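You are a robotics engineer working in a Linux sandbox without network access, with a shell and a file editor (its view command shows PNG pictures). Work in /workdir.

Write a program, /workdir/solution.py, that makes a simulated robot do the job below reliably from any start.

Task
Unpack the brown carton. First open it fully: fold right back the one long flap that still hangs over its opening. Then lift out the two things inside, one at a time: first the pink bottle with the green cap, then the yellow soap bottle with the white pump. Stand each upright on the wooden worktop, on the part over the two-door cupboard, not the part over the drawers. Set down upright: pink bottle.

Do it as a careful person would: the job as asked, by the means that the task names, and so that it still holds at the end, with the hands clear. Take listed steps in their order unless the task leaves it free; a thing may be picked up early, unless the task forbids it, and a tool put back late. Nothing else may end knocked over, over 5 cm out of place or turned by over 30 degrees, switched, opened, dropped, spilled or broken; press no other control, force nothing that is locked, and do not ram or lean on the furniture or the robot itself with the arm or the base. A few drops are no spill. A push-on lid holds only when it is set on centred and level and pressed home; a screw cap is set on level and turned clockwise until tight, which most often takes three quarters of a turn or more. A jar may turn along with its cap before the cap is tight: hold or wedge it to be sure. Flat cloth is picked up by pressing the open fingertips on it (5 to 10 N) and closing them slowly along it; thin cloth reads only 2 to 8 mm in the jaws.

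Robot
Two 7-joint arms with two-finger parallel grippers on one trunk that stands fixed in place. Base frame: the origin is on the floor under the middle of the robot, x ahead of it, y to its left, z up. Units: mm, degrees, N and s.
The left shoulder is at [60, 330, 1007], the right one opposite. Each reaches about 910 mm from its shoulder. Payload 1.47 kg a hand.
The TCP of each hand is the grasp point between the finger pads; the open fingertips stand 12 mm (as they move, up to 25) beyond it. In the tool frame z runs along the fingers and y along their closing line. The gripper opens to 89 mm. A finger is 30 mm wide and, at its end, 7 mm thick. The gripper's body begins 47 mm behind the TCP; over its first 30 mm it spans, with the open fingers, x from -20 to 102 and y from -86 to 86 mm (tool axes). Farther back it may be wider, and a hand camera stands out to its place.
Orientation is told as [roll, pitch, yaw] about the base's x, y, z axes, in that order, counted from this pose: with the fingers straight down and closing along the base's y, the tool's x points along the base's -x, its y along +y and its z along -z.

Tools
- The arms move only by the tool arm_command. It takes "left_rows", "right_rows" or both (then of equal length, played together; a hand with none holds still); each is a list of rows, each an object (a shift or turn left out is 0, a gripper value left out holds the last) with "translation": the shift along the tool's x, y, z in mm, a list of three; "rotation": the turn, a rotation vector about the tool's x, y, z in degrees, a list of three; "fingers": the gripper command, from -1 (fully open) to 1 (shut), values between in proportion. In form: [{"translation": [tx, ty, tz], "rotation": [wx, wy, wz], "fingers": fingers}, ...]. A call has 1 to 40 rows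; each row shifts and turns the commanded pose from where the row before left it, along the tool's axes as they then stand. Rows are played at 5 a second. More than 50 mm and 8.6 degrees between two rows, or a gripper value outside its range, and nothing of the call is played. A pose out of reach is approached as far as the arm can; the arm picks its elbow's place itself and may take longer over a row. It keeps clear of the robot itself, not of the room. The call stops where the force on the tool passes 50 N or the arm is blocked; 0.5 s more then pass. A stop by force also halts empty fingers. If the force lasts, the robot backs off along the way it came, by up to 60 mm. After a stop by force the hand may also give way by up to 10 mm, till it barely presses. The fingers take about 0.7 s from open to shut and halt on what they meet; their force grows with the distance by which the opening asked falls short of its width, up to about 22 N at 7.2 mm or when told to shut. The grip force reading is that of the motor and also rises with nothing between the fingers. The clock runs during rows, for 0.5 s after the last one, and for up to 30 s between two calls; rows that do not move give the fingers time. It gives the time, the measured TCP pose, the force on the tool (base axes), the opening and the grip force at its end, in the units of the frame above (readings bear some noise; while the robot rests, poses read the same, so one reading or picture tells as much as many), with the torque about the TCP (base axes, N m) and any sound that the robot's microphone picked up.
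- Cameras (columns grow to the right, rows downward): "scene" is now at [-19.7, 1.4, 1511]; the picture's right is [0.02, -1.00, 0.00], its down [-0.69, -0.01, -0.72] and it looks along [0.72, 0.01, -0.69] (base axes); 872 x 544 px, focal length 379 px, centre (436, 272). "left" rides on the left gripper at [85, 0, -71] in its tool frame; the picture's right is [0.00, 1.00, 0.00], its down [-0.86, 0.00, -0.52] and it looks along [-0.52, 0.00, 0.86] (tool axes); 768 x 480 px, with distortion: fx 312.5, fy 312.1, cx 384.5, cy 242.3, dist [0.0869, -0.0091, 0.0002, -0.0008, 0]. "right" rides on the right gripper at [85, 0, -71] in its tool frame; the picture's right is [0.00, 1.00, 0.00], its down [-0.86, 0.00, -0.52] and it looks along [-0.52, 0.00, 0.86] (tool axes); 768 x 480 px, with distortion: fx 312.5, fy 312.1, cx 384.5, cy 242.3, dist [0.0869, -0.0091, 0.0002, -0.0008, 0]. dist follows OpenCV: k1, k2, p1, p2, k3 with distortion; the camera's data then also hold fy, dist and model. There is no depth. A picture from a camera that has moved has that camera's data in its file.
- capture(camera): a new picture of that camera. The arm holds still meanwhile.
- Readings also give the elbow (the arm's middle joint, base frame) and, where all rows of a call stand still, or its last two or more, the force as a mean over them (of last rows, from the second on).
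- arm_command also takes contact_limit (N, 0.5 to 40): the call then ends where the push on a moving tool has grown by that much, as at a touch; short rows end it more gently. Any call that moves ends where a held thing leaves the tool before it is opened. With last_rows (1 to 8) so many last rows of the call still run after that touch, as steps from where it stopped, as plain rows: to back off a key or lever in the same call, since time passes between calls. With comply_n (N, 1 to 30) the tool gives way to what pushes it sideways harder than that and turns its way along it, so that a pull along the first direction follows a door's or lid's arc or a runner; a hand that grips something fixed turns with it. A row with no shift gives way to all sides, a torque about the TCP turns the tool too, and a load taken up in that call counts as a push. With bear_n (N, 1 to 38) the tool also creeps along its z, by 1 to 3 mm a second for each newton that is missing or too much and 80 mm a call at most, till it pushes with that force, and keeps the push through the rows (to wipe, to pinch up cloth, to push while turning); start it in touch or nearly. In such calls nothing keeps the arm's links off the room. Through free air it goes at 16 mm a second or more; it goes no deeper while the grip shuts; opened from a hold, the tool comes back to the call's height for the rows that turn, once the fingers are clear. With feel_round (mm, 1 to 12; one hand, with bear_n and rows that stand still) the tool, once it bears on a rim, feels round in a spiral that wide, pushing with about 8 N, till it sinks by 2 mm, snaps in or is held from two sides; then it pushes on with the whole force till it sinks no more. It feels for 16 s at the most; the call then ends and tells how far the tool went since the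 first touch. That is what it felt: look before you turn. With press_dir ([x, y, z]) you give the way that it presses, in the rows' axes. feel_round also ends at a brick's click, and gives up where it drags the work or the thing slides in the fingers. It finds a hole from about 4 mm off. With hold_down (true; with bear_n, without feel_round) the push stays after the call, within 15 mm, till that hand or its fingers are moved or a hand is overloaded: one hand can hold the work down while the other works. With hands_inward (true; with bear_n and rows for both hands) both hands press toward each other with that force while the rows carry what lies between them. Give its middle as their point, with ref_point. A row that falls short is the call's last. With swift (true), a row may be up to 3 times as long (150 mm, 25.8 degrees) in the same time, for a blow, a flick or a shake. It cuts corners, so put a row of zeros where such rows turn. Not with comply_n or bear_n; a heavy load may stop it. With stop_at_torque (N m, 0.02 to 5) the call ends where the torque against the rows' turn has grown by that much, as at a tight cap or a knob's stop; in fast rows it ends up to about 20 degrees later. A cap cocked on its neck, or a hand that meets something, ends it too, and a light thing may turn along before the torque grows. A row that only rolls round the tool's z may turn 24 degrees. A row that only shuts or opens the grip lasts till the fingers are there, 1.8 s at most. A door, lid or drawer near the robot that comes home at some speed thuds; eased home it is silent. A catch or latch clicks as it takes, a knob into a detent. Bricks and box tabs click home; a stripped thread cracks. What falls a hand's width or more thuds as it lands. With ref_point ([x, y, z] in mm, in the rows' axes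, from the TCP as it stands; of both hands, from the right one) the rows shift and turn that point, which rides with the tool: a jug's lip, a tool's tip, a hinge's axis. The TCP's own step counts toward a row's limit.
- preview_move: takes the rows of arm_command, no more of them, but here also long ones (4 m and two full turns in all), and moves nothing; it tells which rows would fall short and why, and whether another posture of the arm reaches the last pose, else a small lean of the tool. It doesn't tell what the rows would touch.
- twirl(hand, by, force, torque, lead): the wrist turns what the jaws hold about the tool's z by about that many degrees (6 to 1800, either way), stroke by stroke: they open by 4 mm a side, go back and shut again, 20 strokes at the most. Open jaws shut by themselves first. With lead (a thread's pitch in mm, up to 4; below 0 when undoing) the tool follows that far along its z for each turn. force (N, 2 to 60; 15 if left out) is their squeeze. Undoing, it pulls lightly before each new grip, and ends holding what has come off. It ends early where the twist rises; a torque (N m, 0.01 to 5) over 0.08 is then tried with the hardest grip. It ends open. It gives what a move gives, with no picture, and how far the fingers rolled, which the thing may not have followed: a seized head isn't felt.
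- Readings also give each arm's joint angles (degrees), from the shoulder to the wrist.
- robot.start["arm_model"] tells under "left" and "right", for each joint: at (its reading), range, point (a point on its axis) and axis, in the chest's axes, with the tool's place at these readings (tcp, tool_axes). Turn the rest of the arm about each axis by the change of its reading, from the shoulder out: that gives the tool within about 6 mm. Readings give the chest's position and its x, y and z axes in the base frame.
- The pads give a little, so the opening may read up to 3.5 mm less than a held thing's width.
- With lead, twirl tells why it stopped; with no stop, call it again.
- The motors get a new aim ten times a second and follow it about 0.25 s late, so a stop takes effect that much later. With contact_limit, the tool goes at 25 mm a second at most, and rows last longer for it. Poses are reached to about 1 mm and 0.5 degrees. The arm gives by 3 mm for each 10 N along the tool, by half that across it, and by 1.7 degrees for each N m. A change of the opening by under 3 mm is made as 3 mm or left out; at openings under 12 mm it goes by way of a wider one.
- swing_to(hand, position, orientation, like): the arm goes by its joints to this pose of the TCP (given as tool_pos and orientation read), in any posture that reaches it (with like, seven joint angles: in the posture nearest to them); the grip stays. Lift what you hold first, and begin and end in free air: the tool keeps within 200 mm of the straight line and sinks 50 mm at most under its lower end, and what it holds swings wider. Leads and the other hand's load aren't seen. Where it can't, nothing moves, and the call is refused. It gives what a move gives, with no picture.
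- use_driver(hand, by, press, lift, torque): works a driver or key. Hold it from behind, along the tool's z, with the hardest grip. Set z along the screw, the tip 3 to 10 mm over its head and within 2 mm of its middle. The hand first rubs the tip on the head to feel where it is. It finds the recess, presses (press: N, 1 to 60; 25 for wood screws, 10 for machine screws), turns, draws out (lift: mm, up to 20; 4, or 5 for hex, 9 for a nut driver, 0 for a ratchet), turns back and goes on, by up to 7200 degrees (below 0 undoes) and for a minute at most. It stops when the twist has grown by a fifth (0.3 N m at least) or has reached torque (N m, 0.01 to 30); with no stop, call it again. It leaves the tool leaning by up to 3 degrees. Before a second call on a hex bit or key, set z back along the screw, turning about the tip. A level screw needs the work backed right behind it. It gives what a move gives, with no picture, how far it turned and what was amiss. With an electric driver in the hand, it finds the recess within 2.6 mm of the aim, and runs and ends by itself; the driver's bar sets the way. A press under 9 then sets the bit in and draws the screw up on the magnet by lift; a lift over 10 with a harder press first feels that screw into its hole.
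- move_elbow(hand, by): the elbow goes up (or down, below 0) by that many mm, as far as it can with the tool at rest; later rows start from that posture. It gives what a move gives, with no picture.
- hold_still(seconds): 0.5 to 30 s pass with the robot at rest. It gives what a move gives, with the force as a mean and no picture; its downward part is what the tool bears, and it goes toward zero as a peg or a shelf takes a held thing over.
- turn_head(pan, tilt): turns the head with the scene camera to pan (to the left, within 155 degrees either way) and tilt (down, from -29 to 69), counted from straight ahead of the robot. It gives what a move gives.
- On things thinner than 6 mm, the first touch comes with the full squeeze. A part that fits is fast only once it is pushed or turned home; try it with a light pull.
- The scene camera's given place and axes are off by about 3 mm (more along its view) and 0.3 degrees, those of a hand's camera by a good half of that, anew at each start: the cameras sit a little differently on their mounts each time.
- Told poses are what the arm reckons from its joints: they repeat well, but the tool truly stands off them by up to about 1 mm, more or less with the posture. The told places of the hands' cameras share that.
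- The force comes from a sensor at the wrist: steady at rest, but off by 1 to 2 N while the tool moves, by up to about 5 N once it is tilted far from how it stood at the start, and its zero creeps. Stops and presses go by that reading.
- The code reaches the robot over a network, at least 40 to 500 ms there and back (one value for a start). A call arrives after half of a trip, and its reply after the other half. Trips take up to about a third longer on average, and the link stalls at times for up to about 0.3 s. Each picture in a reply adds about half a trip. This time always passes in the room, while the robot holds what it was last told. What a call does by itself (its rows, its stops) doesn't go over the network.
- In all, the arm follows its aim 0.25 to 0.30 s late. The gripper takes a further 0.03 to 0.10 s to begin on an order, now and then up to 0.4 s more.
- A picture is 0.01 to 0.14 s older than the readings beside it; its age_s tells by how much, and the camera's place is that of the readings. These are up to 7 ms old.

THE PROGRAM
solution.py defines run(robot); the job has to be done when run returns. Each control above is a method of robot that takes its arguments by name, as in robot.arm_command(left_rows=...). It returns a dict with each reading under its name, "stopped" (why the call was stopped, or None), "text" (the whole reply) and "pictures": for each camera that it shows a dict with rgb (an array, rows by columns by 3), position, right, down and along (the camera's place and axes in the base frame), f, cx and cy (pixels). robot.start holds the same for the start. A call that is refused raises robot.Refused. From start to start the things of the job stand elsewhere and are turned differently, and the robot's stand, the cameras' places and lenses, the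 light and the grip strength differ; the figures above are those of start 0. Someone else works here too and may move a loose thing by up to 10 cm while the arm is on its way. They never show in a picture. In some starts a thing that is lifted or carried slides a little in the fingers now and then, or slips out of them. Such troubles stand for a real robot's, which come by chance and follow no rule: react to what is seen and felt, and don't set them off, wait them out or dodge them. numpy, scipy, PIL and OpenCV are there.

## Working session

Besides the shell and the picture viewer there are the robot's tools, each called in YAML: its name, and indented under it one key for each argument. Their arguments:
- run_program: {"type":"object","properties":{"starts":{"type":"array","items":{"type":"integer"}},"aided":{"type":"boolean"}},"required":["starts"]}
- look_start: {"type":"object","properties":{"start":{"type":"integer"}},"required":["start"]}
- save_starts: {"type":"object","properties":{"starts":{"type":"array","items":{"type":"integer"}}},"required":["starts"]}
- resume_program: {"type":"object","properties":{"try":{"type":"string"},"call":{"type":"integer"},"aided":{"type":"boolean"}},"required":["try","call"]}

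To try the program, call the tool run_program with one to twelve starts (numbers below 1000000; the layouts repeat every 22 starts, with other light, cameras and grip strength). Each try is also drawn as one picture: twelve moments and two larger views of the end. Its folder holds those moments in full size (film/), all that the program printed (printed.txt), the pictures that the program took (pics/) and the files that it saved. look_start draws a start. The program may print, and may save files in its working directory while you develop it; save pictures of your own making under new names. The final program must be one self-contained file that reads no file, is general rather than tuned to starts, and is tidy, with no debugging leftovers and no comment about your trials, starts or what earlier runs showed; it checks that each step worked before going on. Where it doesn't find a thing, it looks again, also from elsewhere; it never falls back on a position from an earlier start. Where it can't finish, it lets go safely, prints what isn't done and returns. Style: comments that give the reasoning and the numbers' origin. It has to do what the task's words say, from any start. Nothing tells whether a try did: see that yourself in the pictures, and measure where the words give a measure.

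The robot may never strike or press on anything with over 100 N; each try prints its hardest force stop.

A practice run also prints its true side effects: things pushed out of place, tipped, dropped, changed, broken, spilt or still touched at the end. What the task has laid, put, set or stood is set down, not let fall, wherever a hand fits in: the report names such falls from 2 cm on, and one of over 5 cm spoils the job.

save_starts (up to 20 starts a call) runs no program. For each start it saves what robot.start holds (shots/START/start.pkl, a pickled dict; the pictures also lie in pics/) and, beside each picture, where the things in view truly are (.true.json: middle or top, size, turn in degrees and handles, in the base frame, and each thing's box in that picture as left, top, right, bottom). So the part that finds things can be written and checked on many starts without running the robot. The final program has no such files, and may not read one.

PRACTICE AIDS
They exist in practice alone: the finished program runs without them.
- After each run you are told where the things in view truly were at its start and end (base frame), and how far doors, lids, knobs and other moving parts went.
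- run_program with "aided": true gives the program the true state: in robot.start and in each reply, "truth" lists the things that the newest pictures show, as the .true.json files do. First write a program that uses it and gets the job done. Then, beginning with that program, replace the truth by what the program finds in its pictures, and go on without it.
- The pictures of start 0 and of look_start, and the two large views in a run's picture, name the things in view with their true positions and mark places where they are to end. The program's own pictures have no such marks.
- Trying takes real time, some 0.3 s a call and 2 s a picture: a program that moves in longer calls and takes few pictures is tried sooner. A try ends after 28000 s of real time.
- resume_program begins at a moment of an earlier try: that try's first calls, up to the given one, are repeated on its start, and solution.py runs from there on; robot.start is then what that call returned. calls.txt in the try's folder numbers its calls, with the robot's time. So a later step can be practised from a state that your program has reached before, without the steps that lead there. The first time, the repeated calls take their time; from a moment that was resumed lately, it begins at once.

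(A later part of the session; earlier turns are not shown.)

run_program:
  starts: [162,163,164,165,166,167,168,169,170,171,172,173]

```text
start 162: the program ran to its end; ended at 209 s after 108 calls; force stops 0; side effects: none; picture: runs/029_start162/film.png
truly, at the start (base frame, mm): right outer carton flap middle [776.0, 21.0, 1076.0], turned to 35.0 degrees (shut 0.0, open 170.0); conditioner bottle middle [730.0, 71.0, 972.0], turned 0.0 degrees; hand soap bottle middle [730.0, -29.0, 945.0], turned 0.0 degrees; left outer carton flap middle [616.0, 21.0, 1060.0], turned to 170.0 degrees (shut 0.0, open 170.0); rear inner carton flap middle [730.0, 172.0, 1056.0], turned to 170.0 degrees (shut 0.0, open 170.0); conditioner bottle flip lid middle [730.0, 71.0, 1075.0], turned to -0.0 degrees (shut 0.0, open 150.0); front inner carton flap middle [730.0, -130.0, 1056.0], turned to 170.0 degrees (shut 0.0, open 170.0); soap pump middle [724.0, -33.0, 1033.0], slid to -0.0 (shut 0.0, open 13.0)
truly, at the end (base frame, mm): right outer carton flap middle [844.0, 21.0, 1060.0], turned to 170.0 degrees (shut 0.0, open 170.0); conditioner bottle middle [731.0, 274.0, 967.0], turned 14.0 degrees; hand soap bottle middle [624.0, -294.0, 940.0], turned 77.0 degrees; soap pump middle [626.0, -300.0, 1028.0], slid to -0.0 (shut 0.0, open 13.0)
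truly, parts that move: right outer carton flap turns from 0 (shut) to 170 (open) degrees: 35 at the start, 35 to 170 on the way, 170 at the end; left outer carton flap turns from 0 (shut) to 170 (open) degrees: 170 at the start, 170 to 170 on the way, 170 at the end; rear inner carton flap turns from 0 (shut) to 170 (open) degrees: 170 at the start, 170 to 170 on the way, 170 at the end; conditioner bottle flip lid turns from 0 (shut) to 150 (open) degrees: -0 at the start, -0 to 0.2 on the way, -0 at the end; front inner carton flap turns from 0 (shut) to 170 (open) degrees: 170 at the start, 170 to 170 on the way, 170 at the end; soap pump slides from 0 (shut) to 13 (open) mm: -0 at the start, -0 to -0 on the way, -0 at the end; spray bottle trigger turns from 0 (shut) to 20 (open) degrees: -0 at the start, -0 to -0 on the way, -0 at the end; ink pad lid turns from 0 (shut) to 180 (open) degrees: 180 at the start, 180 to 180 on the way, 180 at the end
The soap bottle slipped out of the fingers; taking it again.
Looking for it, as the soap bottle slipped out of the fingers.
Done: the carton is open and both bottles stand on the worktop over the cupboard.

start 163: the program ran to its end; ended at 129 s after 66 calls; force stops 0; side effects: none; picture: runs/029_start163/film.png
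truly, at the start (base frame, mm): right outer carton flap middle [776.0, 29.0, 1076.0], turned to 35.0 degrees (shut 0.0, open 170.0); conditioner bottle middle [730.0, 79.0, 972.0], turned 0.0 degrees; hand soap bottle middle [730.0, -21.0, 945.0], turned 0.0 degrees; left outer carton flap middle [616.0, 29.0, 1060.0], turned to 170.0 degrees (shut 0.0, open 170.0); conditioner bottle flip lid middle [730.0, 79.0, 1075.0], turned to -0.0 degrees (shut 0.0, open 150.0); front inner carton flap middle [730.0, -122.0, 1056.0], turned to 170.0 degrees (shut 0.0, open 170.0); rear inner carton flap middle [730.0, 180.0, 1056.0], turned to 170.0 degrees (shut 0.0, open 170.0); soap pump middle [724.0, -25.0, 1033.0], slid to -0.0 (shut 0.0, open 13.0)
truly, at the end (base frame, mm): right outer carton flap middle [844.0, 29.0, 1060.0], turned to 170.0 degrees (shut 0.0, open 170.0); conditioner bottle middle [733.0, 276.0, 967.0], turned 22.0 degrees; hand soap bottle middle [685.0, -229.0, 940.0], turned -19.0 degrees; soap pump middle [678.0, -231.0, 1028.0], slid to -0.0 (shut 0.0, open 13.0)
truly, parts that move: right outer carton flap turns from 0 (shut) to 170 (open) degrees: 35 at the start, 35 to 170 on the way, 170 at the end; left outer carton flap turns from 0 (shut) to 170 (open) degrees: 170 at the start, 170 to 170 on the way, 170 at the end; conditioner bottle flip lid turns from 0 (shut) to 150 (open) degrees: -0 at the start, -0 to 0.1 on the way, -0 at the end; front inner carton flap turns from 0 (shut) to 170 (open) degrees: 170 at the start, 170 to 170 on the way, 170 at the end; rear inner carton flap turns from 0 (shut) to 170 (open) degrees: 170 at the start, 170 to 170 on the way, 170 at the end; soap pump slides from 0 (shut) to 13 (open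) mm: -0 at the start, -0 to -0 on the way, -0 at the end; spray bottle trigger turns from 0 (shut) to 20 (open) degrees: -0 at the start, -0 to -0 on the way, -0 at the end; ink pad lid turns from 0 (shut) to 180 (open) degrees: 180 at the start, 180 to 180 on the way, 180 at the end
Done: the carton is open and both bottles stand on the worktop over the cupboard.

start 164: the program ran to its end; ended at 157 s after 80 calls; force stops 0; side effects: stamp was pushed out of place; picture: runs/029_start164/film.png
truly, at the start (base frame, mm): right outer carton flap middle [650.0, -50.0, 1076.0], turned to 35.0 degrees (shut 0.0, open 170.0); conditioner bottle middle [604.0, 0.0, 972.0], turned 0.0 degrees; hand soap bottle middle [604.0, -100.0, 945.0], turned 0.0 degrees; left outer carton flap middle [490.0, -50.0, 1060.0], turned to 170.0 degrees (shut 0.0, open 170.0); front inner carton flap middle [604.0, -201.0, 1056.0], turned to 170.0 degrees (shut 0.0, open 170.0); soap pump middle [598.0, -104.0, 1033.0], slid to -0.0 (shut 0.0, open 13.0); conditioner bottle flip lid middle [604.0, 0.0, 1075.0], turned to -0.0 degrees (shut 0.0, open 150.0); rear inner carton flap middle [604.0, 101.0, 1056.0], turned to 170.0 degrees (shut 0.0, open 170.0); printed carton middle [604.0, -50.0, 961.0], turned 0.0 degrees
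truly, at the end (base frame, mm): right outer carton flap middle [718.0, -50.0, 1060.0], turned to 170.0 degrees (shut 0.0, open 170.0); conditioner bottle middle [612.0, 353.0, 967.0], turned -175.0 degrees; supply cupboard worktop top [798.0, 50.0, 870.0], turned -90.0 degrees; hand soap bottle middle [584.0, -319.0, 940.0], turned -29.0 degrees; conditioner bottle flip lid middle [612.0, 353.0, 1070.0], turned to -0.0 degrees (shut 0.0, open 150.0); soap pump middle [577.0, -320.0, 1028.0], slid to -0.0 (shut 0.0, open 13.0); front inner carton flap middle [604.0, -201.0, 1056.0], turned to 170.0 degrees (shut 0.0, open 170.0); left outer carton flap middle [490.0, -50.0, 1060.0], turned to 170.0 degrees (shut 0.0, open 170.0); rear inner carton flap middle [604.0, 101.0, 1056.0], turned to 170.0 degrees (shut 0.0, open 170.0)
truly, parts that move: right outer carton flap turns from 0 (shut) to 170 (open) degrees: 35 at the start, 35 to 170 on the way, 170 at the end; left outer carton flap turns from 0 (shut) to 170 (open) degrees: 170 at the start, 170 to 170 on the way, 170 at the end; front inner carton flap turns from 0 (shut) to 170 (open) degrees: 170 at the start, 170 to 170 on the way, 170 at the end; soap pump slides from 0 (shut) to 13 (open) mm: -0 at the start, -0 to -0 on the way, -0 at the end; conditioner bottle flip lid turns from 0 (shut) to 150 (open) degrees: -0 at the start, -0 to -0 on the way, -0 at the end; rear inner carton flap turns from 0 (shut) to 170 (open) degrees: 170 at the start, 170 to 170 on the way, 170 at the end; spray bottle trigger turns from 0 (shut) to 20 (open) degrees: -0 at the start, -0 to -0 on the way, -0 at the end; ink pad lid turns from 0 (shut) to 180 (open) degrees: 180 at the start, 180 to 180 on the way, 180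 at the end
Looking for it, as the pink bottle slipped out of the fingers.
Done: the carton is open and both bottles stand on the worktop over the cupboard.

start 165: the program ran to its end; ended at 157 s after 91 calls; force stops 0; side effects: none; picture: runs/029_start165/film.png
truly, at the start (base frame, mm): right outer carton flap middle [648.0, -100.0, 1076.0], turned to 35.0 degrees (shut 0.0, open 170.0); conditioner bottle middle [602.0, -50.0, 972.0], turned 0.0 degrees; hand soap bottle middle [602.0, -150.0, 945.0], turned 0.0 degrees; left outer carton flap middle [488.0, -100.0, 1060.0], turned to 170.0 degrees (shut 0.0, open 170.0); rear inner carton flap middle [602.0, 51.0, 1056.0], turned to 170.0 degrees (shut 0.0, open 170.0); conditioner bottle flip lid middle [602.0, -50.0, 1075.0], turned to -0.0 degrees (shut 0.0, open 150.0); front inner carton flap middle [602.0, -251.0, 1056.0], turned to 170.0 degrees (shut 0.0, open 170.0); soap pump middle [596.0, -154.0, 1033.0], slid to -0.0 (shut 0.0, open 13.0); printed carton middle [602.0, -100.0, 961.0], turned 0.0 degrees
truly, at the end (base frame, mm): right outer carton flap middle [716.0, -100.0, 1060.0], turned to 170.0 degrees (shut 0.0, open 170.0); conditioner bottle middle [739.0, 175.0, 967.0], turned 12.0 degrees; hand soap bottle middle [579.0, -374.0, 940.0], turned -27.0 degrees; soap pump middle [572.0, -375.0, 1028.0], slid to -0.0 (shut 0.0, open 13.0); front inner carton flap middle [602.0, -251.0, 1056.0], turned to 170.0 degrees (shut 0.0, open 170.0); left outer carton flap middle [488.0, -100.0, 1060.0], turned to 170.0 degrees (shut 0.0, open 170.0)
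truly, parts that move: right outer carton flap turns from 0 (shut) to 170 (open) degrees: 35 at the start, 35 to 170 on the way, 170 at the end; left outer carton flap turns from 0 (shut) to 170 (open) degrees: 170 at the start, 170 to 170 on the way, 170 at the end; rear inner carton flap turns from 0 (shut) to 170 (open) degrees: 170 at the start, 170 to 170 on the way, 170 at the end; conditioner bottle flip lid turns from 0 (shut) to 150 (open) degrees: -0 at the start, -0 to 0.1 on the way, -0 at the end; front inner carton flap turns from 0 (shut) to 170 (open) degrees: 170 at the start, 170 to 170 on the way, 170 at the end; soap pump slides from 0 (shut) to 13 (open) mm: -0 at the start, -0 to -0 on the way, -0 at the end; spray bottle trigger turns from 0 (shut) to 20 (open) degrees: -0 at the start, -0 to -0 on the way, -0 at the end; ink pad lid turns from 0 (shut) to 180 (open) degrees: 180 at the start, 180 to 180 on the way, 180 at the end
The soap bottle isn't held well; standing it back for a new hold.
Done: the carton is open and both bottles stand on the worktop over the cupboard.

start 166: the program ran to its end; ended at 172 s after 80 calls; force stops 0; side effects: none; picture: runs/029_start166/film.png
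truly, at the start (base frame, mm): right outer carton flap middle [776.0, -81.0, 1076.0], turned to 35.0 degrees (shut 0.0, open 170.0); conditioner bottle middle [730.0, -31.0, 972.0], turned 0.0 degrees; supply cupboard worktop top [798.0, 50.0, 870.0], turned -90.0 degrees; hand soap bottle middle [730.0, -131.0, 945.0], turned 0.0 degrees; left outer carton flap middle [616.0, -81.0, 1060.0], turned to 170.0 degrees (shut 0.0, open 170.0)
truly, at the end (base frame, mm): right outer carton flap middle [844.0, -81.0, 1060.0], turned to 170.0 degrees (shut 0.0, open 170.0); conditioner bottle middle [736.0, 170.0, 967.0], turned 7.0 degrees; supply cupboard worktop top [798.0, 50.0, 870.0], turned -90.0 degrees; hand soap bottle middle [599.0, -307.0, 940.0], turned -28.0 degrees; soap pump middle [592.0, -308.0, 1028.0], slid to -0.0 (shut 0.0, open 13.0)
truly, parts that move: right outer carton flap turns from 0 (shut) to 170 (open) degrees: 35 at the start, 35 to 170 on the way, 170 at the end; left outer carton flap turns from 0 (shut) to 170 (open) degrees: 170 at the start, 170 to 170 on the way, 170 at the end; conditioner bottle flip lid turns from 0 (shut) to 150 (open) degrees: -0 at the start, -0 to 0.2 on the way, -0 at the end; soap pump slides from 0 (shut) to 13 (open) mm: -0 at the start, -0 to -0 on the way, -0 at the end; front inner carton flap turns from 0 (shut) to 170 (open) degrees: 170 at the start, 170 to 170 on the way, 170 at the end; rear inner carton flap turns from 0 (shut) to 170 (open) degrees: 170 at the start, 170 to 170 on the way, 170 at the end; spray bottle trigger turns from 0 (shut) to 20 (open) degrees: -0 at the start, -0 to -0 on the way, -0 at the end; ink pad lid turns from 0 (shut) to 180 (open) degrees: 180 at the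 start, 180 to 180 on the way, 180 at the end
The soap bottle slipped out of the fingers; taking it again.
Done: the carton is open and both bottles stand on the worktop over the cupboard.

start 167: the program ran to its end; ended at 124 s after 66 calls; force stops 0; side effects: none; picture: runs/029_start167/film.png
truly, at the start (base frame, mm): right outer carton flap middle [776.0, 20.0, 1076.0], turned to 35.0 degrees (shut 0.0, open 170.0); conditioner bottle middle [730.0, 70.0, 972.0], turned 0.0 degrees; hand soap bottle middle [730.0, -30.0, 945.0], turned 0.0 degrees; left outer carton flap middle [616.0, 20.0, 1060.0], turned to 170.0 degrees (shut 0.0, open 170.0); rear inner carton flap middle [730.0, 171.0, 1056.0], turned to 170.0 degrees (shut 0.0, open 170.0); conditioner bottle flip lid middle [730.0, 70.0, 1075.0], turned to -0.0 degrees (shut 0.0, open 150.0)
truly, at the end (base frame, mm): right outer carton flap middle [844.0, 20.0, 1060.0], turned to 170.0 degrees (shut 0.0, open 170.0); conditioner bottle middle [733.0, 264.0, 967.0], turned 20.0 degrees; hand soap bottle middle [688.0, -233.0, 940.0], turned -18.0 degrees; soap pump middle [681.0, -235.0, 1028.0], slid to -0.0 (shut 0.0, open 13.0)
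truly, parts that move: right outer carton flap turns from 0 (shut) to 170 (open) degrees: 35 at the start, 35 to 170 on the way, 170 at the end; left outer carton flap turns from 0 (shut) to 170 (open) degrees: 170 at the start, 170 to 170 on the way, 170 at the end; rear inner carton flap turns from 0 (shut) to 170 (open) degrees: 170 at the start, 170 to 170 on the way, 170 at the end; conditioner bottle flip lid turns from 0 (shut) to 150 (open) degrees: -0 at the start, -0 to -0 on the way, -0 at the end; soap pump slides from 0 (shut) to 13 (open) mm: -0 at the start, -0 to -0 on the way, -0 at the end; front inner carton flap turns from 0 (shut) to 170 (open) degrees: 170 at the start, 170 to 170 on the way, 170 at the end; spray bottle trigger turns from 0 (shut) to 20 (open) degrees: -0 at the start, -0 to -0 on the way, -0 at the end; ink pad lid turns from 0 (shut) to 180 (open) degrees: 180 at the start, 180 to 180 on the way, 180 at the end
Done: the carton is open and both bottles stand on the worktop over the cupboard.

start 168: the program ran to its end; ended at 137 s after 66 calls; force stops 0; side effects: none; picture: runs/029_start168/film.png
truly, at the start (base frame, mm): right outer carton flap middle [735.0, -50.0, 1076.0], turned to 35.0 degrees (shut 0.0, open 170.0); conditioner bottle middle [689.0, 0.0, 972.0], turned 0.0 degrees; hand soap bottle middle [689.0, -100.0, 945.0], turned 0.0 degrees; left outer carton flap middle [575.0, -50.0, 1060.0], turned to 170.0 degrees (shut 0.0, open 170.0); front inner carton flap middle [689.0, -201.0, 1056.0], turned to 170.0 degrees (shut 0.0, open 170.0); soap pump middle [683.0, -104.0, 1033.0], slid to -0.0 (shut 0.0, open 13.0); conditioner bottle flip lid middle [689.0, 0.0, 1075.0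], turned to -0.0 degrees (shut 0.0, open 150.0); rear inner carton flap middle [689.0, 101.0, 1056.0], turned to 170.0 degrees (shut 0.0, open 170.0); printed carton middle [689.0, -50.0, 961.0], turned 0.0 degrees
truly, at the end (base frame, mm): right outer carton flap middle [803.0, -50.0, 1060.0], turned to 170.0 degrees (shut 0.0, open 170.0); conditioner bottle middle [788.0, 193.0, 967.0], turned 15.0 degrees; hand soap bottle middle [656.0, -320.0, 940.0], turned -25.0 degrees; soap pump middle [649.0, -321.0, 1028.0], slid to -0.0 (shut 0.0, open 13.0)
truly, parts that move: right outer carton flap turns from 0 (shut) to 170 (open) degrees: 35 at the start, 35 to 170 on the way, 170 at the end; left outer carton flap turns from 0 (shut) to 170 (open) degrees: 170 at the start, 170 to 170 on the way, 170 at the end; front inner carton flap turns from 0 (shut) to 170 (open) degrees: 170 at the start, 170 to 170 on the way, 170 at the end; soap pump slides from 0 (shut) to 13 (open) mm: -0 at the start, -0 to -0 on the way, -0 at the end; conditioner bottle flip lid turns from 0 (shut) to 150 (open) degrees: -0 at the start, -0 to -0 on the way, -0 at the end; rear inner carton flap turns from 0 (shut) to 170 (open) degrees: 170 at the start, 170 to 170 on the way, 170 at the end; spray bottle trigger turns from 0 (shut) to 20 (open) degrees: -0 at the start, -0 to -0 on the way, -0 at the end; ink pad lid turns from 0 (shut) to 180 (open) degrees: 180 at the start, 180 to 180 on the way, 180 at the end
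Done: the carton is open and both bottles stand on the worktop over the cupboard.

start 169: the program ran to its end; ended at 133 s after 67 calls; force stops 0; side effects: none; picture: runs/029_start169/film.png
truly, at the start (base frame, mm): right outer carton flap middle [654.0, -50.0, 1076.0], turned to 35.0 degrees (shut 0.0, open 170.0); conditioner bottle middle [608.0, 0.0, 972.0], turned 0.0 degrees; hand soap bottle middle [608.0, -100.0, 945.0], turned 0.0 degrees; left outer carton flap middle [494.0, -50.0, 1060.0], turned to 170.0 degrees (shut 0.0, open 170.0); front inner carton flap middle [608.0, -201.0, 1056.0], turned to 170.0 degrees (shut 0.0, open 170.0); rear inner carton flap middle [608.0, 101.0, 1056.0], turned to 170.0 degrees (shut 0.0, open 170.0); soap pump middle [602.0, -104.0, 1033.0], slid to -0.0 (shut 0.0, open 13.0); conditioner bottle flip lid middle [608.0, 0.0, 1075.0], turned to -0.0 degrees (shut 0.0, open 150.0); printed carton middle [608.0, -50.0, 961.0], turned 0.0 degrees
truly, at the end (base frame, mm): right outer carton flap middle [722.0, -50.0, 1060.0], turned to 170.0 degrees (shut 0.0, open 170.0); conditioner bottle middle [738.0, 236.0, 967.0], turned 17.0 degrees; hand soap bottle middle [578.0, -332.0, 940.0], turned -26.0 degrees; soap pump middle [571.0, -333.0, 1028.0], slid to -0.0 (shut 0.0, open 13.0); front inner carton flap middle [608.0, -201.0, 1056.0], turned to 170.0 degrees (shut 0.0, open 170.0); left outer carton flap middle [494.0, -50.0, 1060.0], turned to 170.0 degrees (shut 0.0, open 170.0)
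truly, parts that move: right outer carton flap turns from 0 (shut) to 170 (open) degrees: 35 at the start, 35 to 170 on the way, 170 at the end; left outer carton flap turns from 0 (shut) to 170 (open) degrees: 170 at the start, 170 to 170 on the way, 170 at the end; front inner carton flap turns from 0 (shut) to 170 (open) degrees: 170 at the start, 170 to 170 on the way, 170 at the end; rear inner carton flap turns from 0 (shut) to 170 (open) degrees: 170 at the start, 170 to 170 on the way, 170 at the end; soap pump slides from 0 (shut) to 13 (open) mm: -0 at the start, -0 to -0 on the way, -0 at the end; conditioner bottle flip lid turns from 0 (shut) to 150 (open) degrees: -0 at the start, -0 to 0.1 on the way, -0 at the end; spray bottle trigger turns from 0 (shut) to 20 (open) degrees: -0 at the start, -0 to -0 on the way, -0 at the end; ink pad lid turns from 0 (shut) to 180 (open) degrees: 180 at the start, 180 to 180 on the way, 180 at the end
Done: the carton is open and both bottles stand on the worktop over the cupboard.

start 170: the program ran to its end; ended at 193 s after 94 calls; force stops 0; side effects: hand soap tipped; hand soap on the floor; picture: runs/029_start170/film.png
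truly, at the start (base frame, mm): right outer carton flap middle [678.0, 0.0, 1076.0], turned to 35.0 degrees (shut 0.0, open 170.0); conditioner bottle middle [632.0, 50.0, 972.0], turned 0.0 degrees; hand soap bottle middle [632.0, -50.0, 945.0], turned 0.0 degrees; left outer carton flap middle [518.0, 0.0, 1060.0], turned to 170.0 degrees (shut 0.0, open 170.0); rear inner carton flap middle [632.0, 151.0, 1056.0], turned to 170.0 degrees (shut 0.0, open 170.0); conditioner bottle flip lid middle [632.0, 50.0, 1075.0], turned to -0.0 degrees (shut 0.0, open 150.0); soap pump middle [626.0, -54.0, 1033.0], slid to -0.0 (shut 0.0, open 13.0); front inner carton flap middle [632.0, -151.0, 1056.0], turned to 170.0 degrees (shut 0.0, open 170.0); printed carton middle [632.0, 0.0, 961.0], turned 0.0 degrees
truly, at the end (base frame, mm): right outer carton flap middle [746.0, 0.0, 1060.0], turned to 170.0 degrees (shut 0.0, open 170.0); conditioner bottle middle [738.0, 274.0, 967.0], turned 17.0 degrees; hand soap bottle middle [550.0, -583.0, 28.0], turned 103.0 degrees; front inner carton flap middle [632.0, -151.0, 1056.0], turned to 170.0 degrees (shut 0.0, open 170.0); rear inner carton flap middle [632.0, 151.0, 1056.0], turned to 170.0 degrees (shut 0.0, open 170.0)
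truly, parts that move: right outer carton flap turns from 0 (shut) to 170 (open) degrees: 35 at the start, 35 to 170 on the way, 170 at the end; left outer carton flap turns from 0 (shut) to 170 (open) degrees: 170 at the start, 170 to 170 on the way, 170 at the end; rear inner carton flap turns from 0 (shut) to 170 (open) degrees: 170 at the start, 170 to 170 on the way, 170 at the end; conditioner bottle flip lid turns from 0 (shut) to 150 (open) degrees: -0 at the start, -0 to 0.2 on the way, -0 at the end; soap pump slides from 0 (shut) to 13 (open) mm: -0 at the start, -0 to -0 on the way, -0 at the end; front inner carton flap turns from 0 (shut) to 170 (open) degrees: 170 at the start, 170 to 170 on the way, 170 at the end; spray bottle trigger turns from 0 (shut) to 20 (open) degrees: -0 at the start, -0 to -0 on the way, -0 at the end; ink pad lid turns from 0 (shut) to 180 (open) degrees: 180 at the start, 180 to 180 on the way, 180 at the end
The pink bottle slipped out of the fingers; taking it again.
Looking for it, as the soap bottle slipped out of the fingers.
Stopped, as the soap bottle isn't seen standing in the carton. Not done: stand the soap bottle on the worktop.

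start 171: the program ran to its end; ended at 86 s after 44 calls; force stops 0; side effects: conditioner tipped; picture: runs/029_start171/film.png
truly, at the start (base frame, mm): right outer carton flap middle [743.0, -100.0, 1076.0], turned to 35.0 degrees (shut 0.0, open 170.0); conditioner bottle middle [697.0, -50.0, 972.0], turned 0.0 degrees; hand soap bottle middle [697.0, -150.0, 945.0], turned 0.0 degrees; left outer carton flap middle [583.0, -100.0, 1060.0], turned to 170.0 degrees (shut 0.0, open 170.0); rear inner carton flap middle [697.0, 51.0, 1056.0], turned to 170.0 degrees (shut 0.0, open 170.0); conditioner bottle flip lid middle [697.0, -50.0, 1075.0], turned to -0.0 degrees (shut 0.0, open 150.0)
truly, at the end (base frame, mm): right outer carton flap middle [811.0, -100.0, 1060.0], turned to 170.0 degrees (shut 0.0, open 170.0); conditioner bottle middle [840.0, 244.0, 892.0], turned -80.0 degrees; hand soap bottle middle [697.0, -150.0, 945.0], turned 0.0 degrees; left outer carton flap middle [583.0, -100.0, 1060.0], turned to 170.0 degrees (shut 0.0, open 170.0); front inner carton flap middle [697.0, -251.0, 1056.0], turned to 170.0 degrees (shut 0.0, open 170.0)
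truly, parts that move: right outer carton flap turns from 0 (shut) to 170 (open) degrees: 35 at the start, 35 to 170 on the way, 170 at the end; left outer carton flap turns from 0 (shut) to 170 (open) degrees: 170 at the start, 170 to 170 on the way, 170 at the end; rear inner carton flap turns from 0 (shut) to 170 (open) degrees: 170 at the start, 170 to 170 on the way, 170 at the end; conditioner bottle flip lid turns from 0 (shut) to 150 (open) degrees: -0 at the start, -0 to 0.2 on the way, 0 at the end; front inner carton flap turns from 0 (shut) to 170 (open) degrees: 170 at the start, 170 to 170 on the way, 170 at the end; soap pump slides from 0 (shut) to 13 (open) mm: -0 at the start, -0 to -0 on the way, -0 at the end; spray bottle trigger turns from 0 (shut) to 20 (open) degrees: -0 at the start, -0 to -0 on the way, -0 at the end; ink pad lid turns from 0 (shut) to 180 (open) degrees: 179.2 at the start, 179.2 to 180 on the way, 180 at the end
Looking for it, as the pink bottle slipped out of the fingers.
Stopped, as the pink bottle lies where it can't be stood up. Not done: stand the pink bottle on the worktop; stand the soap bottle on the worktop.

start 172: the program ran to its end; ended at 120 s after 66 calls; force stops 0; side effects: none; picture: runs/029_start172/film.png
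truly, at the start (base frame, mm): right outer carton flap middle [776.0, -101.0, 1076.0], turned to 35.0 degrees (shut 0.0, open 170.0); conditioner bottle middle [730.0, -51.0, 972.0], turned 0.0 degrees; supply cupboard worktop top [798.0, 50.0, 870.0], turned -90.0 degrees; hand soap bottle middle [730.0, -151.0, 945.0], turned 0.0 degrees; left outer carton flap middle [616.0, -101.0, 1060.0], turned to 170.0 degrees (shut 0.0, open 170.0)
truly, at the end (base frame, mm): right outer carton flap middle [844.0, -101.0, 1060.0], turned to 170.0 degrees (shut 0.0, open 170.0); conditioner bottle middle [727.0, 141.0, 967.0], turned 9.0 degrees; supply cupboard worktop top [798.0, 50.0, 870.0], turned -90.0 degrees; hand soap bottle middle [592.0, -316.0, 940.0], turned -28.0 degrees; soap pump middle [585.0, -317.0, 1028.0], slid to -0.0 (shut 0.0, open 13.0)
truly, parts that move: right outer carton flap turns from 0 (shut) to 170 (open) degrees: 35 at the start, 35 to 170 on the way, 170 at the end; left outer carton flap turns from 0 (shut) to 170 (open) degrees: 170 at the start, 170 to 170 on the way, 170 at the end; conditioner bottle flip lid turns from 0 (shut) to 150 (open) degrees: -0 at the start, -0 to 0.1 on the way, -0 at the end; soap pump slides from 0 (shut) to 13 (open) mm: -0 at the start, -0 to -0 on the way, -0 at the end; front inner carton flap turns from 0 (shut) to 170 (open) degrees: 170 at the start, 170 to 170 on the way, 170 at the end; rear inner carton flap turns from 0 (shut) to 170 (open) degrees: 170 at the start, 170 to 170 on the way, 170 at the end; spray bottle trigger turns from 0 (shut) to 20 (open) degrees: -0 at the start, -0 to -0 on the way, -0 at the end; ink pad lid turns from 0 (shut) to 180 (open) degrees: 180 at the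 start, 180 to 180 on the way, 180 at the end
Done: the carton is open and both bottles stand on the worktop over the cupboard.

start 173: the program ran to its end; ended at 107 s after 66 calls; force stops 0; side effects: none; picture: runs/029_start173/film.png
truly, at the start (base frame, mm): right outer carton flap middle [676.0, -50.0, 1076.0], turned to 35.0 degrees (shut 0.0, open 170.0); conditioner bottle middle [630.0, 0.0, 972.0], turned 0.0 degrees; hand soap bottle middle [630.0, -100.0, 945.0], turned 0.0 degrees; left outer carton flap middle [516.0, -50.0, 1060.0], turned to 170.0 degrees (shut 0.0, open 170.0); rear inner carton flap middle [630.0, 101.0, 1056.0], turned to 170.0 degrees (shut 0.0, open 170.0); conditioner bottle flip lid middle [630.0, 0.0, 1075.0], turned to -0.0 degrees (shut 0.0, open 150.0); soap pump middle [624.0, -104.0, 1033.0], slid to -0.0 (shut 0.0, open 13.0); front inner carton flap middle [630.0, -201.0, 1056.0], turned to 170.0 degrees (shut 0.0, open 170.0); printed carton middle [630.0, -50.0, 961.0], turned 0.0 degrees
truly, at the end (base frame, mm): right outer carton flap middle [744.0, -50.0, 1060.0], turned to 170.0 degrees (shut 0.0, open 170.0); conditioner bottle middle [739.0, 203.0, 967.0], turned 15.0 degrees; hand soap bottle middle [590.0, -322.0, 940.0], turned -29.0 degrees; soap pump middle [583.0, -323.0, 1028.0], slid to -0.0 (shut 0.0, open 13.0); front inner carton flap middle [630.0, -201.0, 1056.0], turned to 170.0 degrees (shut 0.0, open 170.0); left outer carton flap middle [516.0, -50.0, 1060.0], turned to 170.0 degrees (shut 0.0, open 170.0)
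truly, parts that move: right outer carton flap turns from 0 (shut) to 170 (open) degrees: 35 at the start, 35 to 170 on the way, 170 at the end; left outer carton flap turns from 0 (shut) to 170 (open) degrees: 170 at the start, 170 to 170 on the way, 170 at the end; rear inner carton flap turns from 0 (shut) to 170 (open) degrees: 170 at the start, 170 to 170 on the way, 170 at the end; conditioner bottle flip lid turns from 0 (shut) to 150 (open) degrees: -0 at the start, -0 to 0.1 on the way, -0 at the end; soap pump slides from 0 (shut) to 13 (open) mm: -0 at the start, -0 to -0 on the way, -0 at the end; front inner carton flap turns from 0 (shut) to 170 (open) degrees: 170 at the start, 170 to 170 on the way, 170 at the end; spray bottle trigger turns from 0 (shut) to 20 (open) degrees: -0 at the start, -0 to -0 on the way, -0 at the end; ink pad lid turns from 0 (shut) to 180 (open) degrees: 180 at the start, 180 to 180 on the way, 180 at the end
Done: the carton is open and both bottles stand on the worktop over the cupboard.
```

View /workdir/runs/029_start164/film.png

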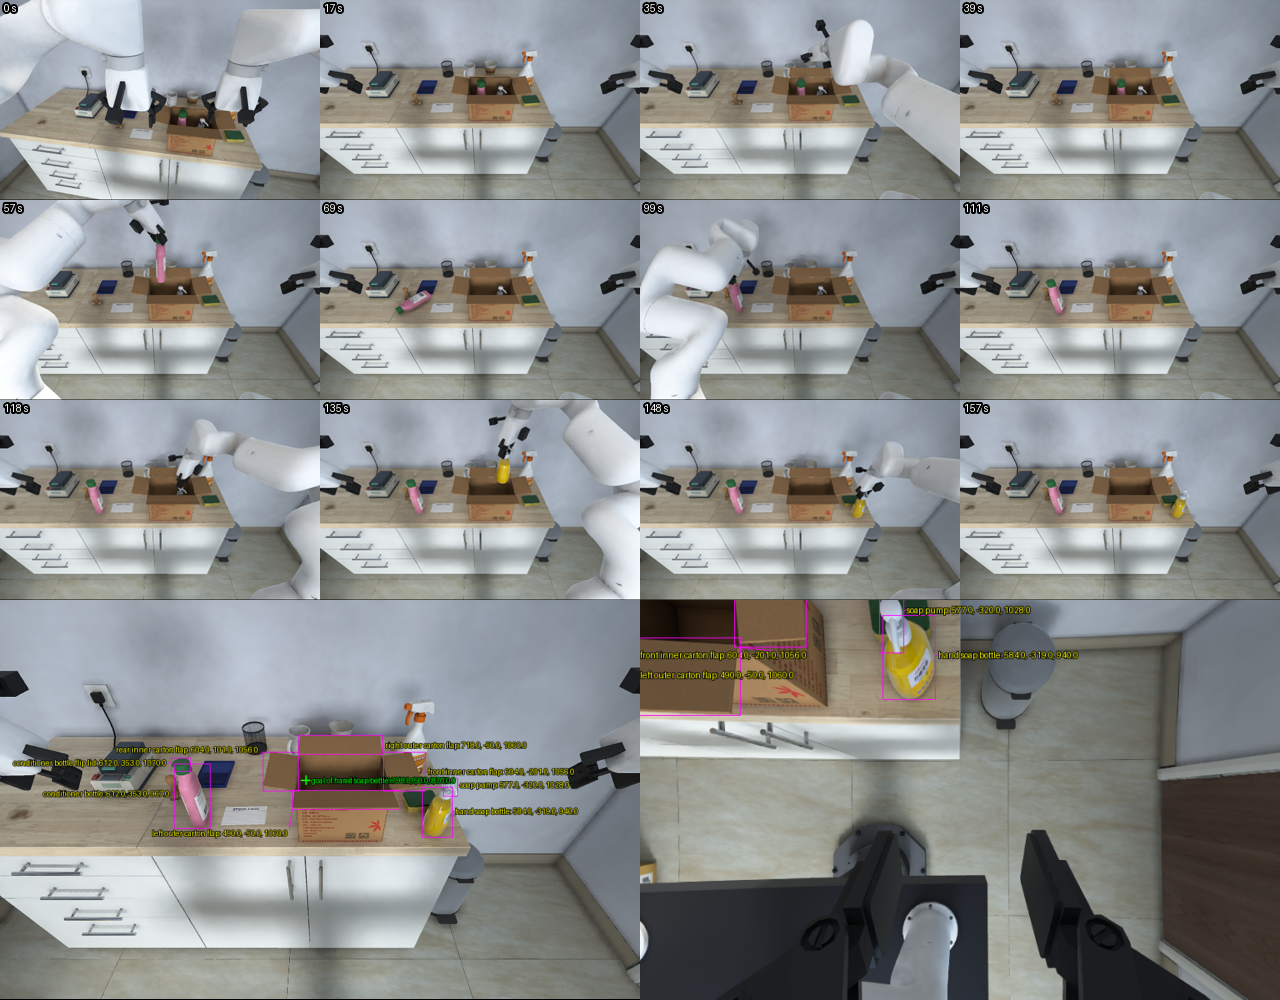

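View /workdir/runs/029_start171/film.png

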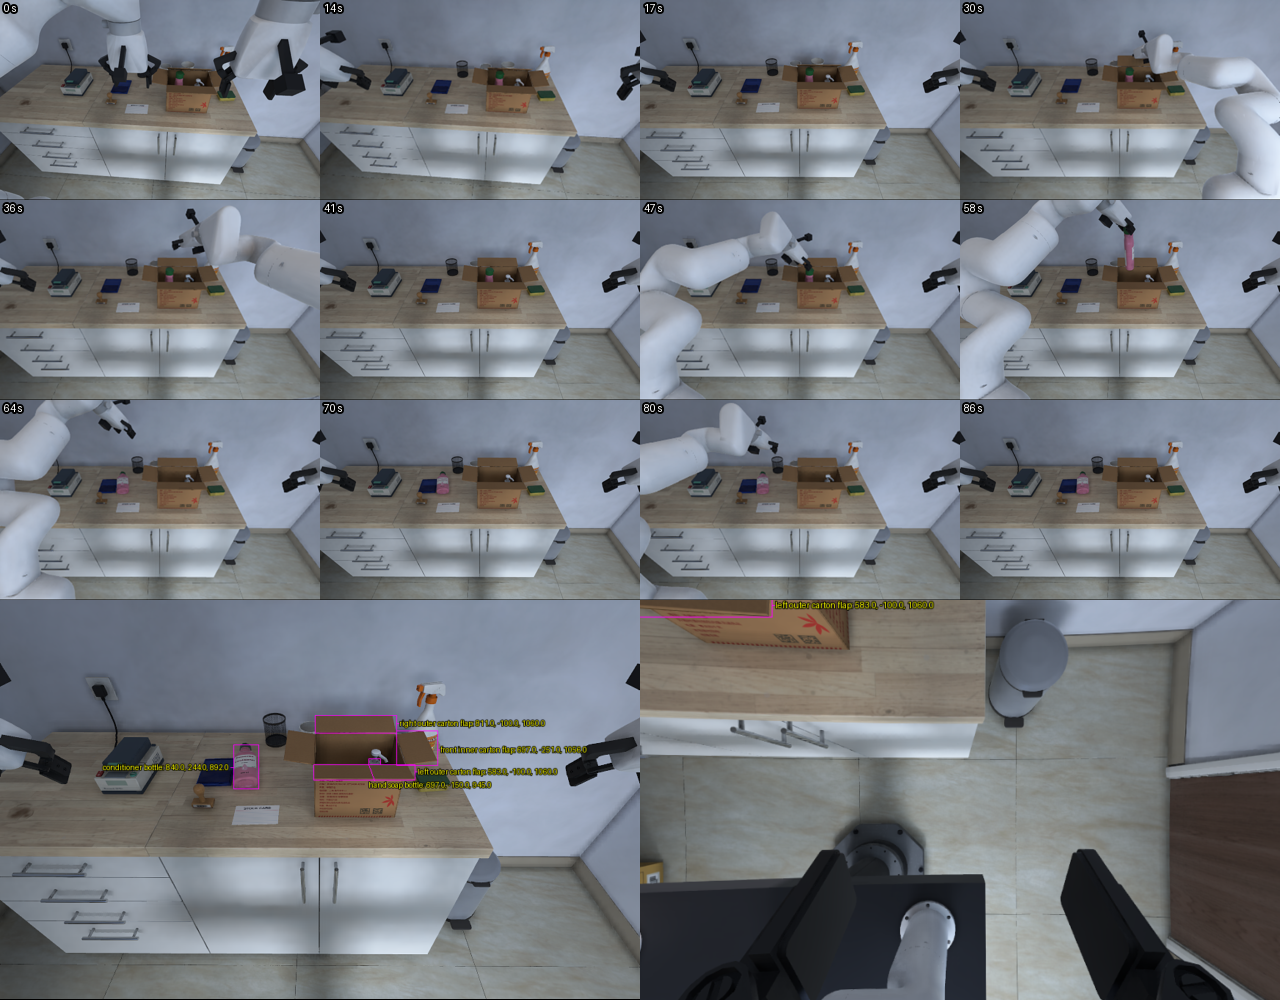

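View /workdir/runs/029_start170/film.png

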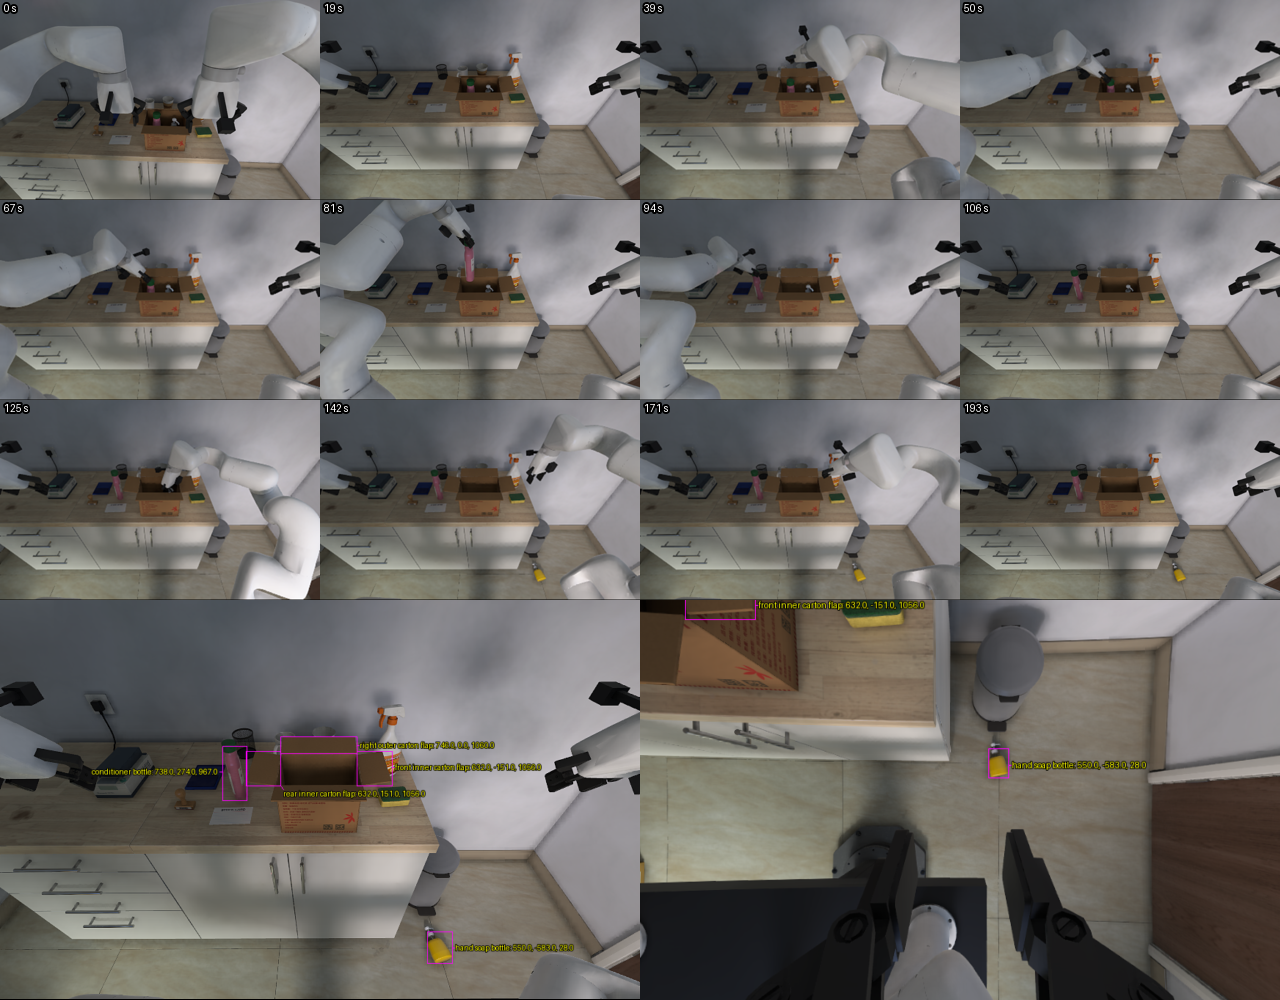

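```bash
cd /workdir; cp -r src dev/src_029; for s in 162 164 170 171; do echo == $s; awk '{printf "%s:%s%s ", $1, $2, ($4=="capture"?"c":($4=="preview_move"?"p":""))}' runs/029_start$s/calls.txt; echo; ls runs/029_start$s/pics | grep png | tr '\n' ' '; echo; done
```

```text
== 162
1:2.1 2:6.2 3:7.8 4:10.7 5:15.4 6:16.9 7:18.1 8:18.3c 9:22.9 10:23.1c 11:26.1 12:26.3c 13:28.6 14:32.8 15:35.4 16:36.5 17:38.4 18:38.5c 19:43.1 20:43.3c 21:43.6c 22:48.0 23:48.2c 24:50.5 25:50.7c 26:54.8 27:56.4 28:56.5c 29:58.4 30:58.5c 31:60.4 32:60.6c 33:60.9c 34:64.7 35:64.9c 36:70.7 37:71.8 38:73.3 39:74.9 40:76.0 41:78.7 42:78.9c 43:79.2c 44:83.1 45:83.3c 46:85.3 47:85.5c 48:90.4 49:91.7 50:92.8 51:95.2 52:96.2 53:97.5 54:99.3 55:100.4 56:101.9 57:103.5 58:105.2 59:105.4c 60:107.5 61:107.7c 62:111.7 63:113.0 64:114.3 65:116.7 66:117.6 67:118.9 68:121.2 69:123.8 70:124.0c 71:127.8 72:128.0c 73:130.0 74:131.1 75:132.7 76:134.2 77:135.3 78:138.8 79:139.0c 80:142.5 81:142.7c 82:149.2 83:149.4c 84:153.8p 85:156.7 86:160.2 87:163.0 88:164.2 89:166.2 90:166.3c 91:168.6 92:168.8c 93:173.3p 94:176.5 95:178.8 96:180.1 97:191.1 98:194.2 99:195.3 100:196.6 101:198.2 102:200.3 103:201.5 104:205.5 105:207.7 106:207.9c 107:208.2c 108:208.6c 
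000_left.png 000_right.png 000_scene.png 010_scene.png 012_right.png 015_right.png 023_right.png 025_scene.png 026_scene.png 028_left.png 031_left.png 035_left.png 037_left.png 039_left.png 040_scene.png 042_scene.png 051_scene.png 052_scene.png 054_right.png 057_right.png 072_right.png 075_right.png 086_scene.png 088_scene.png 096_scene.png 098_right.png 101_right.png 109_scene.png 111_right.png 128_scene.png 129_scene.png 130_scene.png 
== 164
1:2.1 2:6.1 3:7.7 4:9.8 5:13.8 6:15.4 7:16.7 8:17.0c 9:20.1 10:20.4c 11:22.2 12:22.4c 13:24.8 14:28.8 15:31.5 16:32.7 17:35.3 18:35.5c 19:38.7 20:39.0c 21:39.4c 22:43.6 23:43.9c 24:46.2 25:46.4c 26:50.2 27:52.3 28:52.5c 29:54.4 30:54.6c 31:56.7 32:56.9c 33:57.3c 34:61.0 35:62.2 36:64.0 37:65.5 38:69.0 39:69.3c 40:73.0 41:73.3c 42:77.0 43:77.2c 44:79.2p 45:82.2 46:85.3 47:86.9 48:99.2 49:102.6 50:103.8 51:105.1 52:106.7 53:107.6 54:111.0 55:111.2c 56:111.6c 57:112.0c 58:115.8 59:116.0c 60:118.4 61:118.6c 62:123.0 63:124.4 64:125.8 65:128.5 66:129.4 67:130.8 68:132.4 69:134.9 70:135.1c 71:139.6 72:139.9c 73:147.1 74:148.2 75:149.8 76:152.2 77:153.5 78:155.8 79:156.1c 80:156.4c 
000_left.png 000_right.png 000_scene.png 010_scene.png 012_right.png 015_right.png 023_right.png 025_scene.png 026_scene.png 028_left.png 031_left.png 035_left.png 037_left.png 039_left.png 040_scene.png 048_scene.png 050_left.png 053_left.png 069_scene.png 070_scene.png 071_scene.png 073_right.png 076_right.png 087_scene.png 089_scene.png 097_scene.png 098_scene.png 
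== 170
1:2.3 2:6.5 3:8.5 4:11.1 5:15.3 6:17.2 7:18.8 8:19.2c 9:23.1 10:23.5c 11:25.6 12:26.0c 13:28.8 14:33.0 15:35.2 16:36.6 17:38.6 18:39.0c 19:42.7 20:43.1c 21:43.9c 22:47.4 23:47.8c 24:49.7 25:50.1c 26:54.2 27:56.0 28:56.4c 29:58.5 30:59.9 31:61.9 32:63.6 33:65.2 34:65.6c 35:67.5 36:67.9c 37:72.0 38:74.3 39:74.8c 40:77.0 41:77.5c 42:79.8 43:80.3c 44:80.9c 45:86.0 46:86.4c 47:93.8 48:96.0 49:97.8 50:99.5 51:100.9 52:104.7 53:105.1c 54:105.8c 55:109.3 56:109.7c 57:112.4 58:112.8c 59:116.8 60:118.4 61:119.8 62:122.4 63:123.6 64:125.2 65:127.0 66:129.1 67:129.6c 68:133.6 69:134.1c 70:136.6 71:138.0 72:140.0 73:141.7 74:143.1 75:146.5 76:146.9c 77:149.6 78:150.0c 79:156.6 80:157.1c 81:163.5 82:163.9c 83:170.7 84:171.1c 85:175.6 86:176.1c 87:180.5 88:181.0c 89:183.2 90:183.6c 91:186.3 92:186.7c 93:188.3 94:192.5 
000_left.png 000_right.png 000_scene.png 010_scene.png 012_right.png 015_right.png 023_right.png 025_scene.png 026_scene.png 028_left.png 031_left.png 035_left.png 042_left.png 045_left.png 049_left.png 051_left.png 054_left.png 055_scene.png 058_scene.png 067_scene.png 068_scene.png 070_right.png 073_right.png 084_scene.png 086_scene.png 094_scene.png 096_right.png 099_right.png 101_right.png 104_right.png 106_right.png 109_right.png 111_right.png 113_right.png 
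== 171
1:2.4 2:6.4 3:8.0 4:10.2 5:14.2 6:15.8 7:17.1 8:17.4c 9:20.6 10:20.9c 11:22.7 12:22.9c 13:25.4 14:29.6 15:32.5 16:33.7 17:35.6 18:35.9c 19:39.9 20:40.1c 21:40.7c 22:44.7 23:44.9c 24:46.6 25:47.0c 26:51.0 27:52.6 28:52.9c 29:54.8 30:55.1c 31:57.3 32:57.5c 33:58.0c 34:61.0 35:62.2 36:64.1 37:65.7 38:69.5 39:69.8c 40:74.0 41:74.3c 42:80.0 43:84.0 44:85.8 
000_left.png 000_right.png 000_scene.png 010_scene.png 012_right.png 015_right.png 023_right.png 025_scene.png 026_scene.png 028_left.png 031_left.png 035_left.png 037_left.png 039_left.png 040_scene.png 048_scene.png 050_left.png 
```

```bash
cd /workdir && cat > solution.py <<'P'
import numpy as np
def run(robot):
    s = robot.start
    for k in ('time_s','stopped','left_tool_pos','left_orientation','left_force','left_opening','right_tool_pos','right_orientation','right_force','right_opening','sound'):
        if k in s: print(k, s[k])
    print([l for l in s['text'].split('\n') if 'sound' in l or 'heard' in l])
    robot.capture(camera='scene')
P
```

```text
(no output)
```

resume_program:
  try: "029_start170"
  call: 70

```text
start 170: the program ran to its end; ended at 137 s after 1 calls; force stops 0; side effects: hand soap tipped; hand soap on the floor; picture: runs/030_start170/film.png
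truly, at the start (base frame, mm): right outer carton flap middle [678.0, 0.0, 1076.0], turned to 35.0 degrees (shut 0.0, open 170.0); conditioner bottle middle [632.0, 50.0, 972.0], turned 0.0 degrees; hand soap bottle middle [632.0, -50.0, 945.0], turned 0.0 degrees; left outer carton flap middle [518.0, 0.0, 1060.0], turned to 170.0 degrees (shut 0.0, open 170.0); rear inner carton flap middle [632.0, 151.0, 1056.0], turned to 170.0 degrees (shut 0.0, open 170.0); conditioner bottle flip lid middle [632.0, 50.0, 1075.0], turned to -0.0 degrees (shut 0.0, open 150.0); soap pump middle [626.0, -54.0, 1033.0], slid to -0.0 (shut 0.0, open 13.0); front inner carton flap middle [632.0, -151.0, 1056.0], turned to 170.0 degrees (shut 0.0, open 170.0); printed carton middle [632.0, 0.0, 961.0], turned 0.0 degrees
truly, at the end (base frame, mm): right outer carton flap middle [746.0, 0.0, 1060.0], turned to 170.0 degrees (shut 0.0, open 170.0); conditioner bottle middle [738.0, 274.0, 967.0], turned 17.0 degrees; hand soap bottle middle [572.0, -446.0, 46.0], turned 4.0 degrees; front inner carton flap middle [632.0, -151.0, 1056.0], turned to 170.0 degrees (shut 0.0, open 170.0); sponge middle [702.0, -250.0, 886.0]; spray bottle trigger middle [840.0, -205.0, 1095.0], turned to -0.0 degrees (shut 0.0, open 20.0); left outer carton flap middle [518.0, 0.0, 1060.0], turned to 170.0 degrees (shut 0.0, open 170.0); spray bottle middle [852.0, -240.0, 1005.0], turned -70.0 degrees; printed carton middle [632.0, 0.0, 961.0], turned 0.0 degrees; rear inner carton flap middle [632.0, 151.0, 1056.0], turned to 170.0 degrees (shut 0.0, open 170.0)
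truly, parts that move: right outer carton flap turns from 0 (shut) to 170 (open) degrees: 35 at the start, 35 to 170 on the way, 170 at the end; left outer carton flap turns from 0 (shut) to 170 (open) degrees: 170 at the start, 170 to 170 on the way, 170 at the end; rear inner carton flap turns from 0 (shut) to 170 (open) degrees: 170 at the start, 170 to 170 on the way, 170 at the end; conditioner bottle flip lid turns from 0 (shut) to 150 (open) degrees: -0 at the start, -0 to 0.2 on the way, -0 at the end; soap pump slides from 0 (shut) to 13 (open) mm: -0 at the start, -0 to -0 on the way, -0 at the end; front inner carton flap turns from 0 (shut) to 170 (open) degrees: 170 at the start, 170 to 170 on the way, 170 at the end; spray bottle trigger turns from 0 (shut) to 20 (open) degrees: -0 at the start, -0 to -0 on the way, -0 at the end; ink pad lid turns from 0 (shut) to 180 (open) degrees: 180 at the start, 180 to 180 on the way, 180 at the end
time_s 136.6
stopped stopped in row 7 (right hand): the force on the tool changed by as much as was asked; the commanded pose now lies on the row's line, as far along as the tool got
left_tool_pos [331.0, 400.0, 1250.1]
left_orientation [0.3, 30.1, -180.0]
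left_force [-0.3, -0.1, 0.1]
left_opening 83.6
right_tool_pos [592.5, -269.3, 1063.2]
right_orientation [-0.3, 12.3, -154.0]
right_force [0.7, 0.5, -0.4]
right_opening 30.4
[]
```

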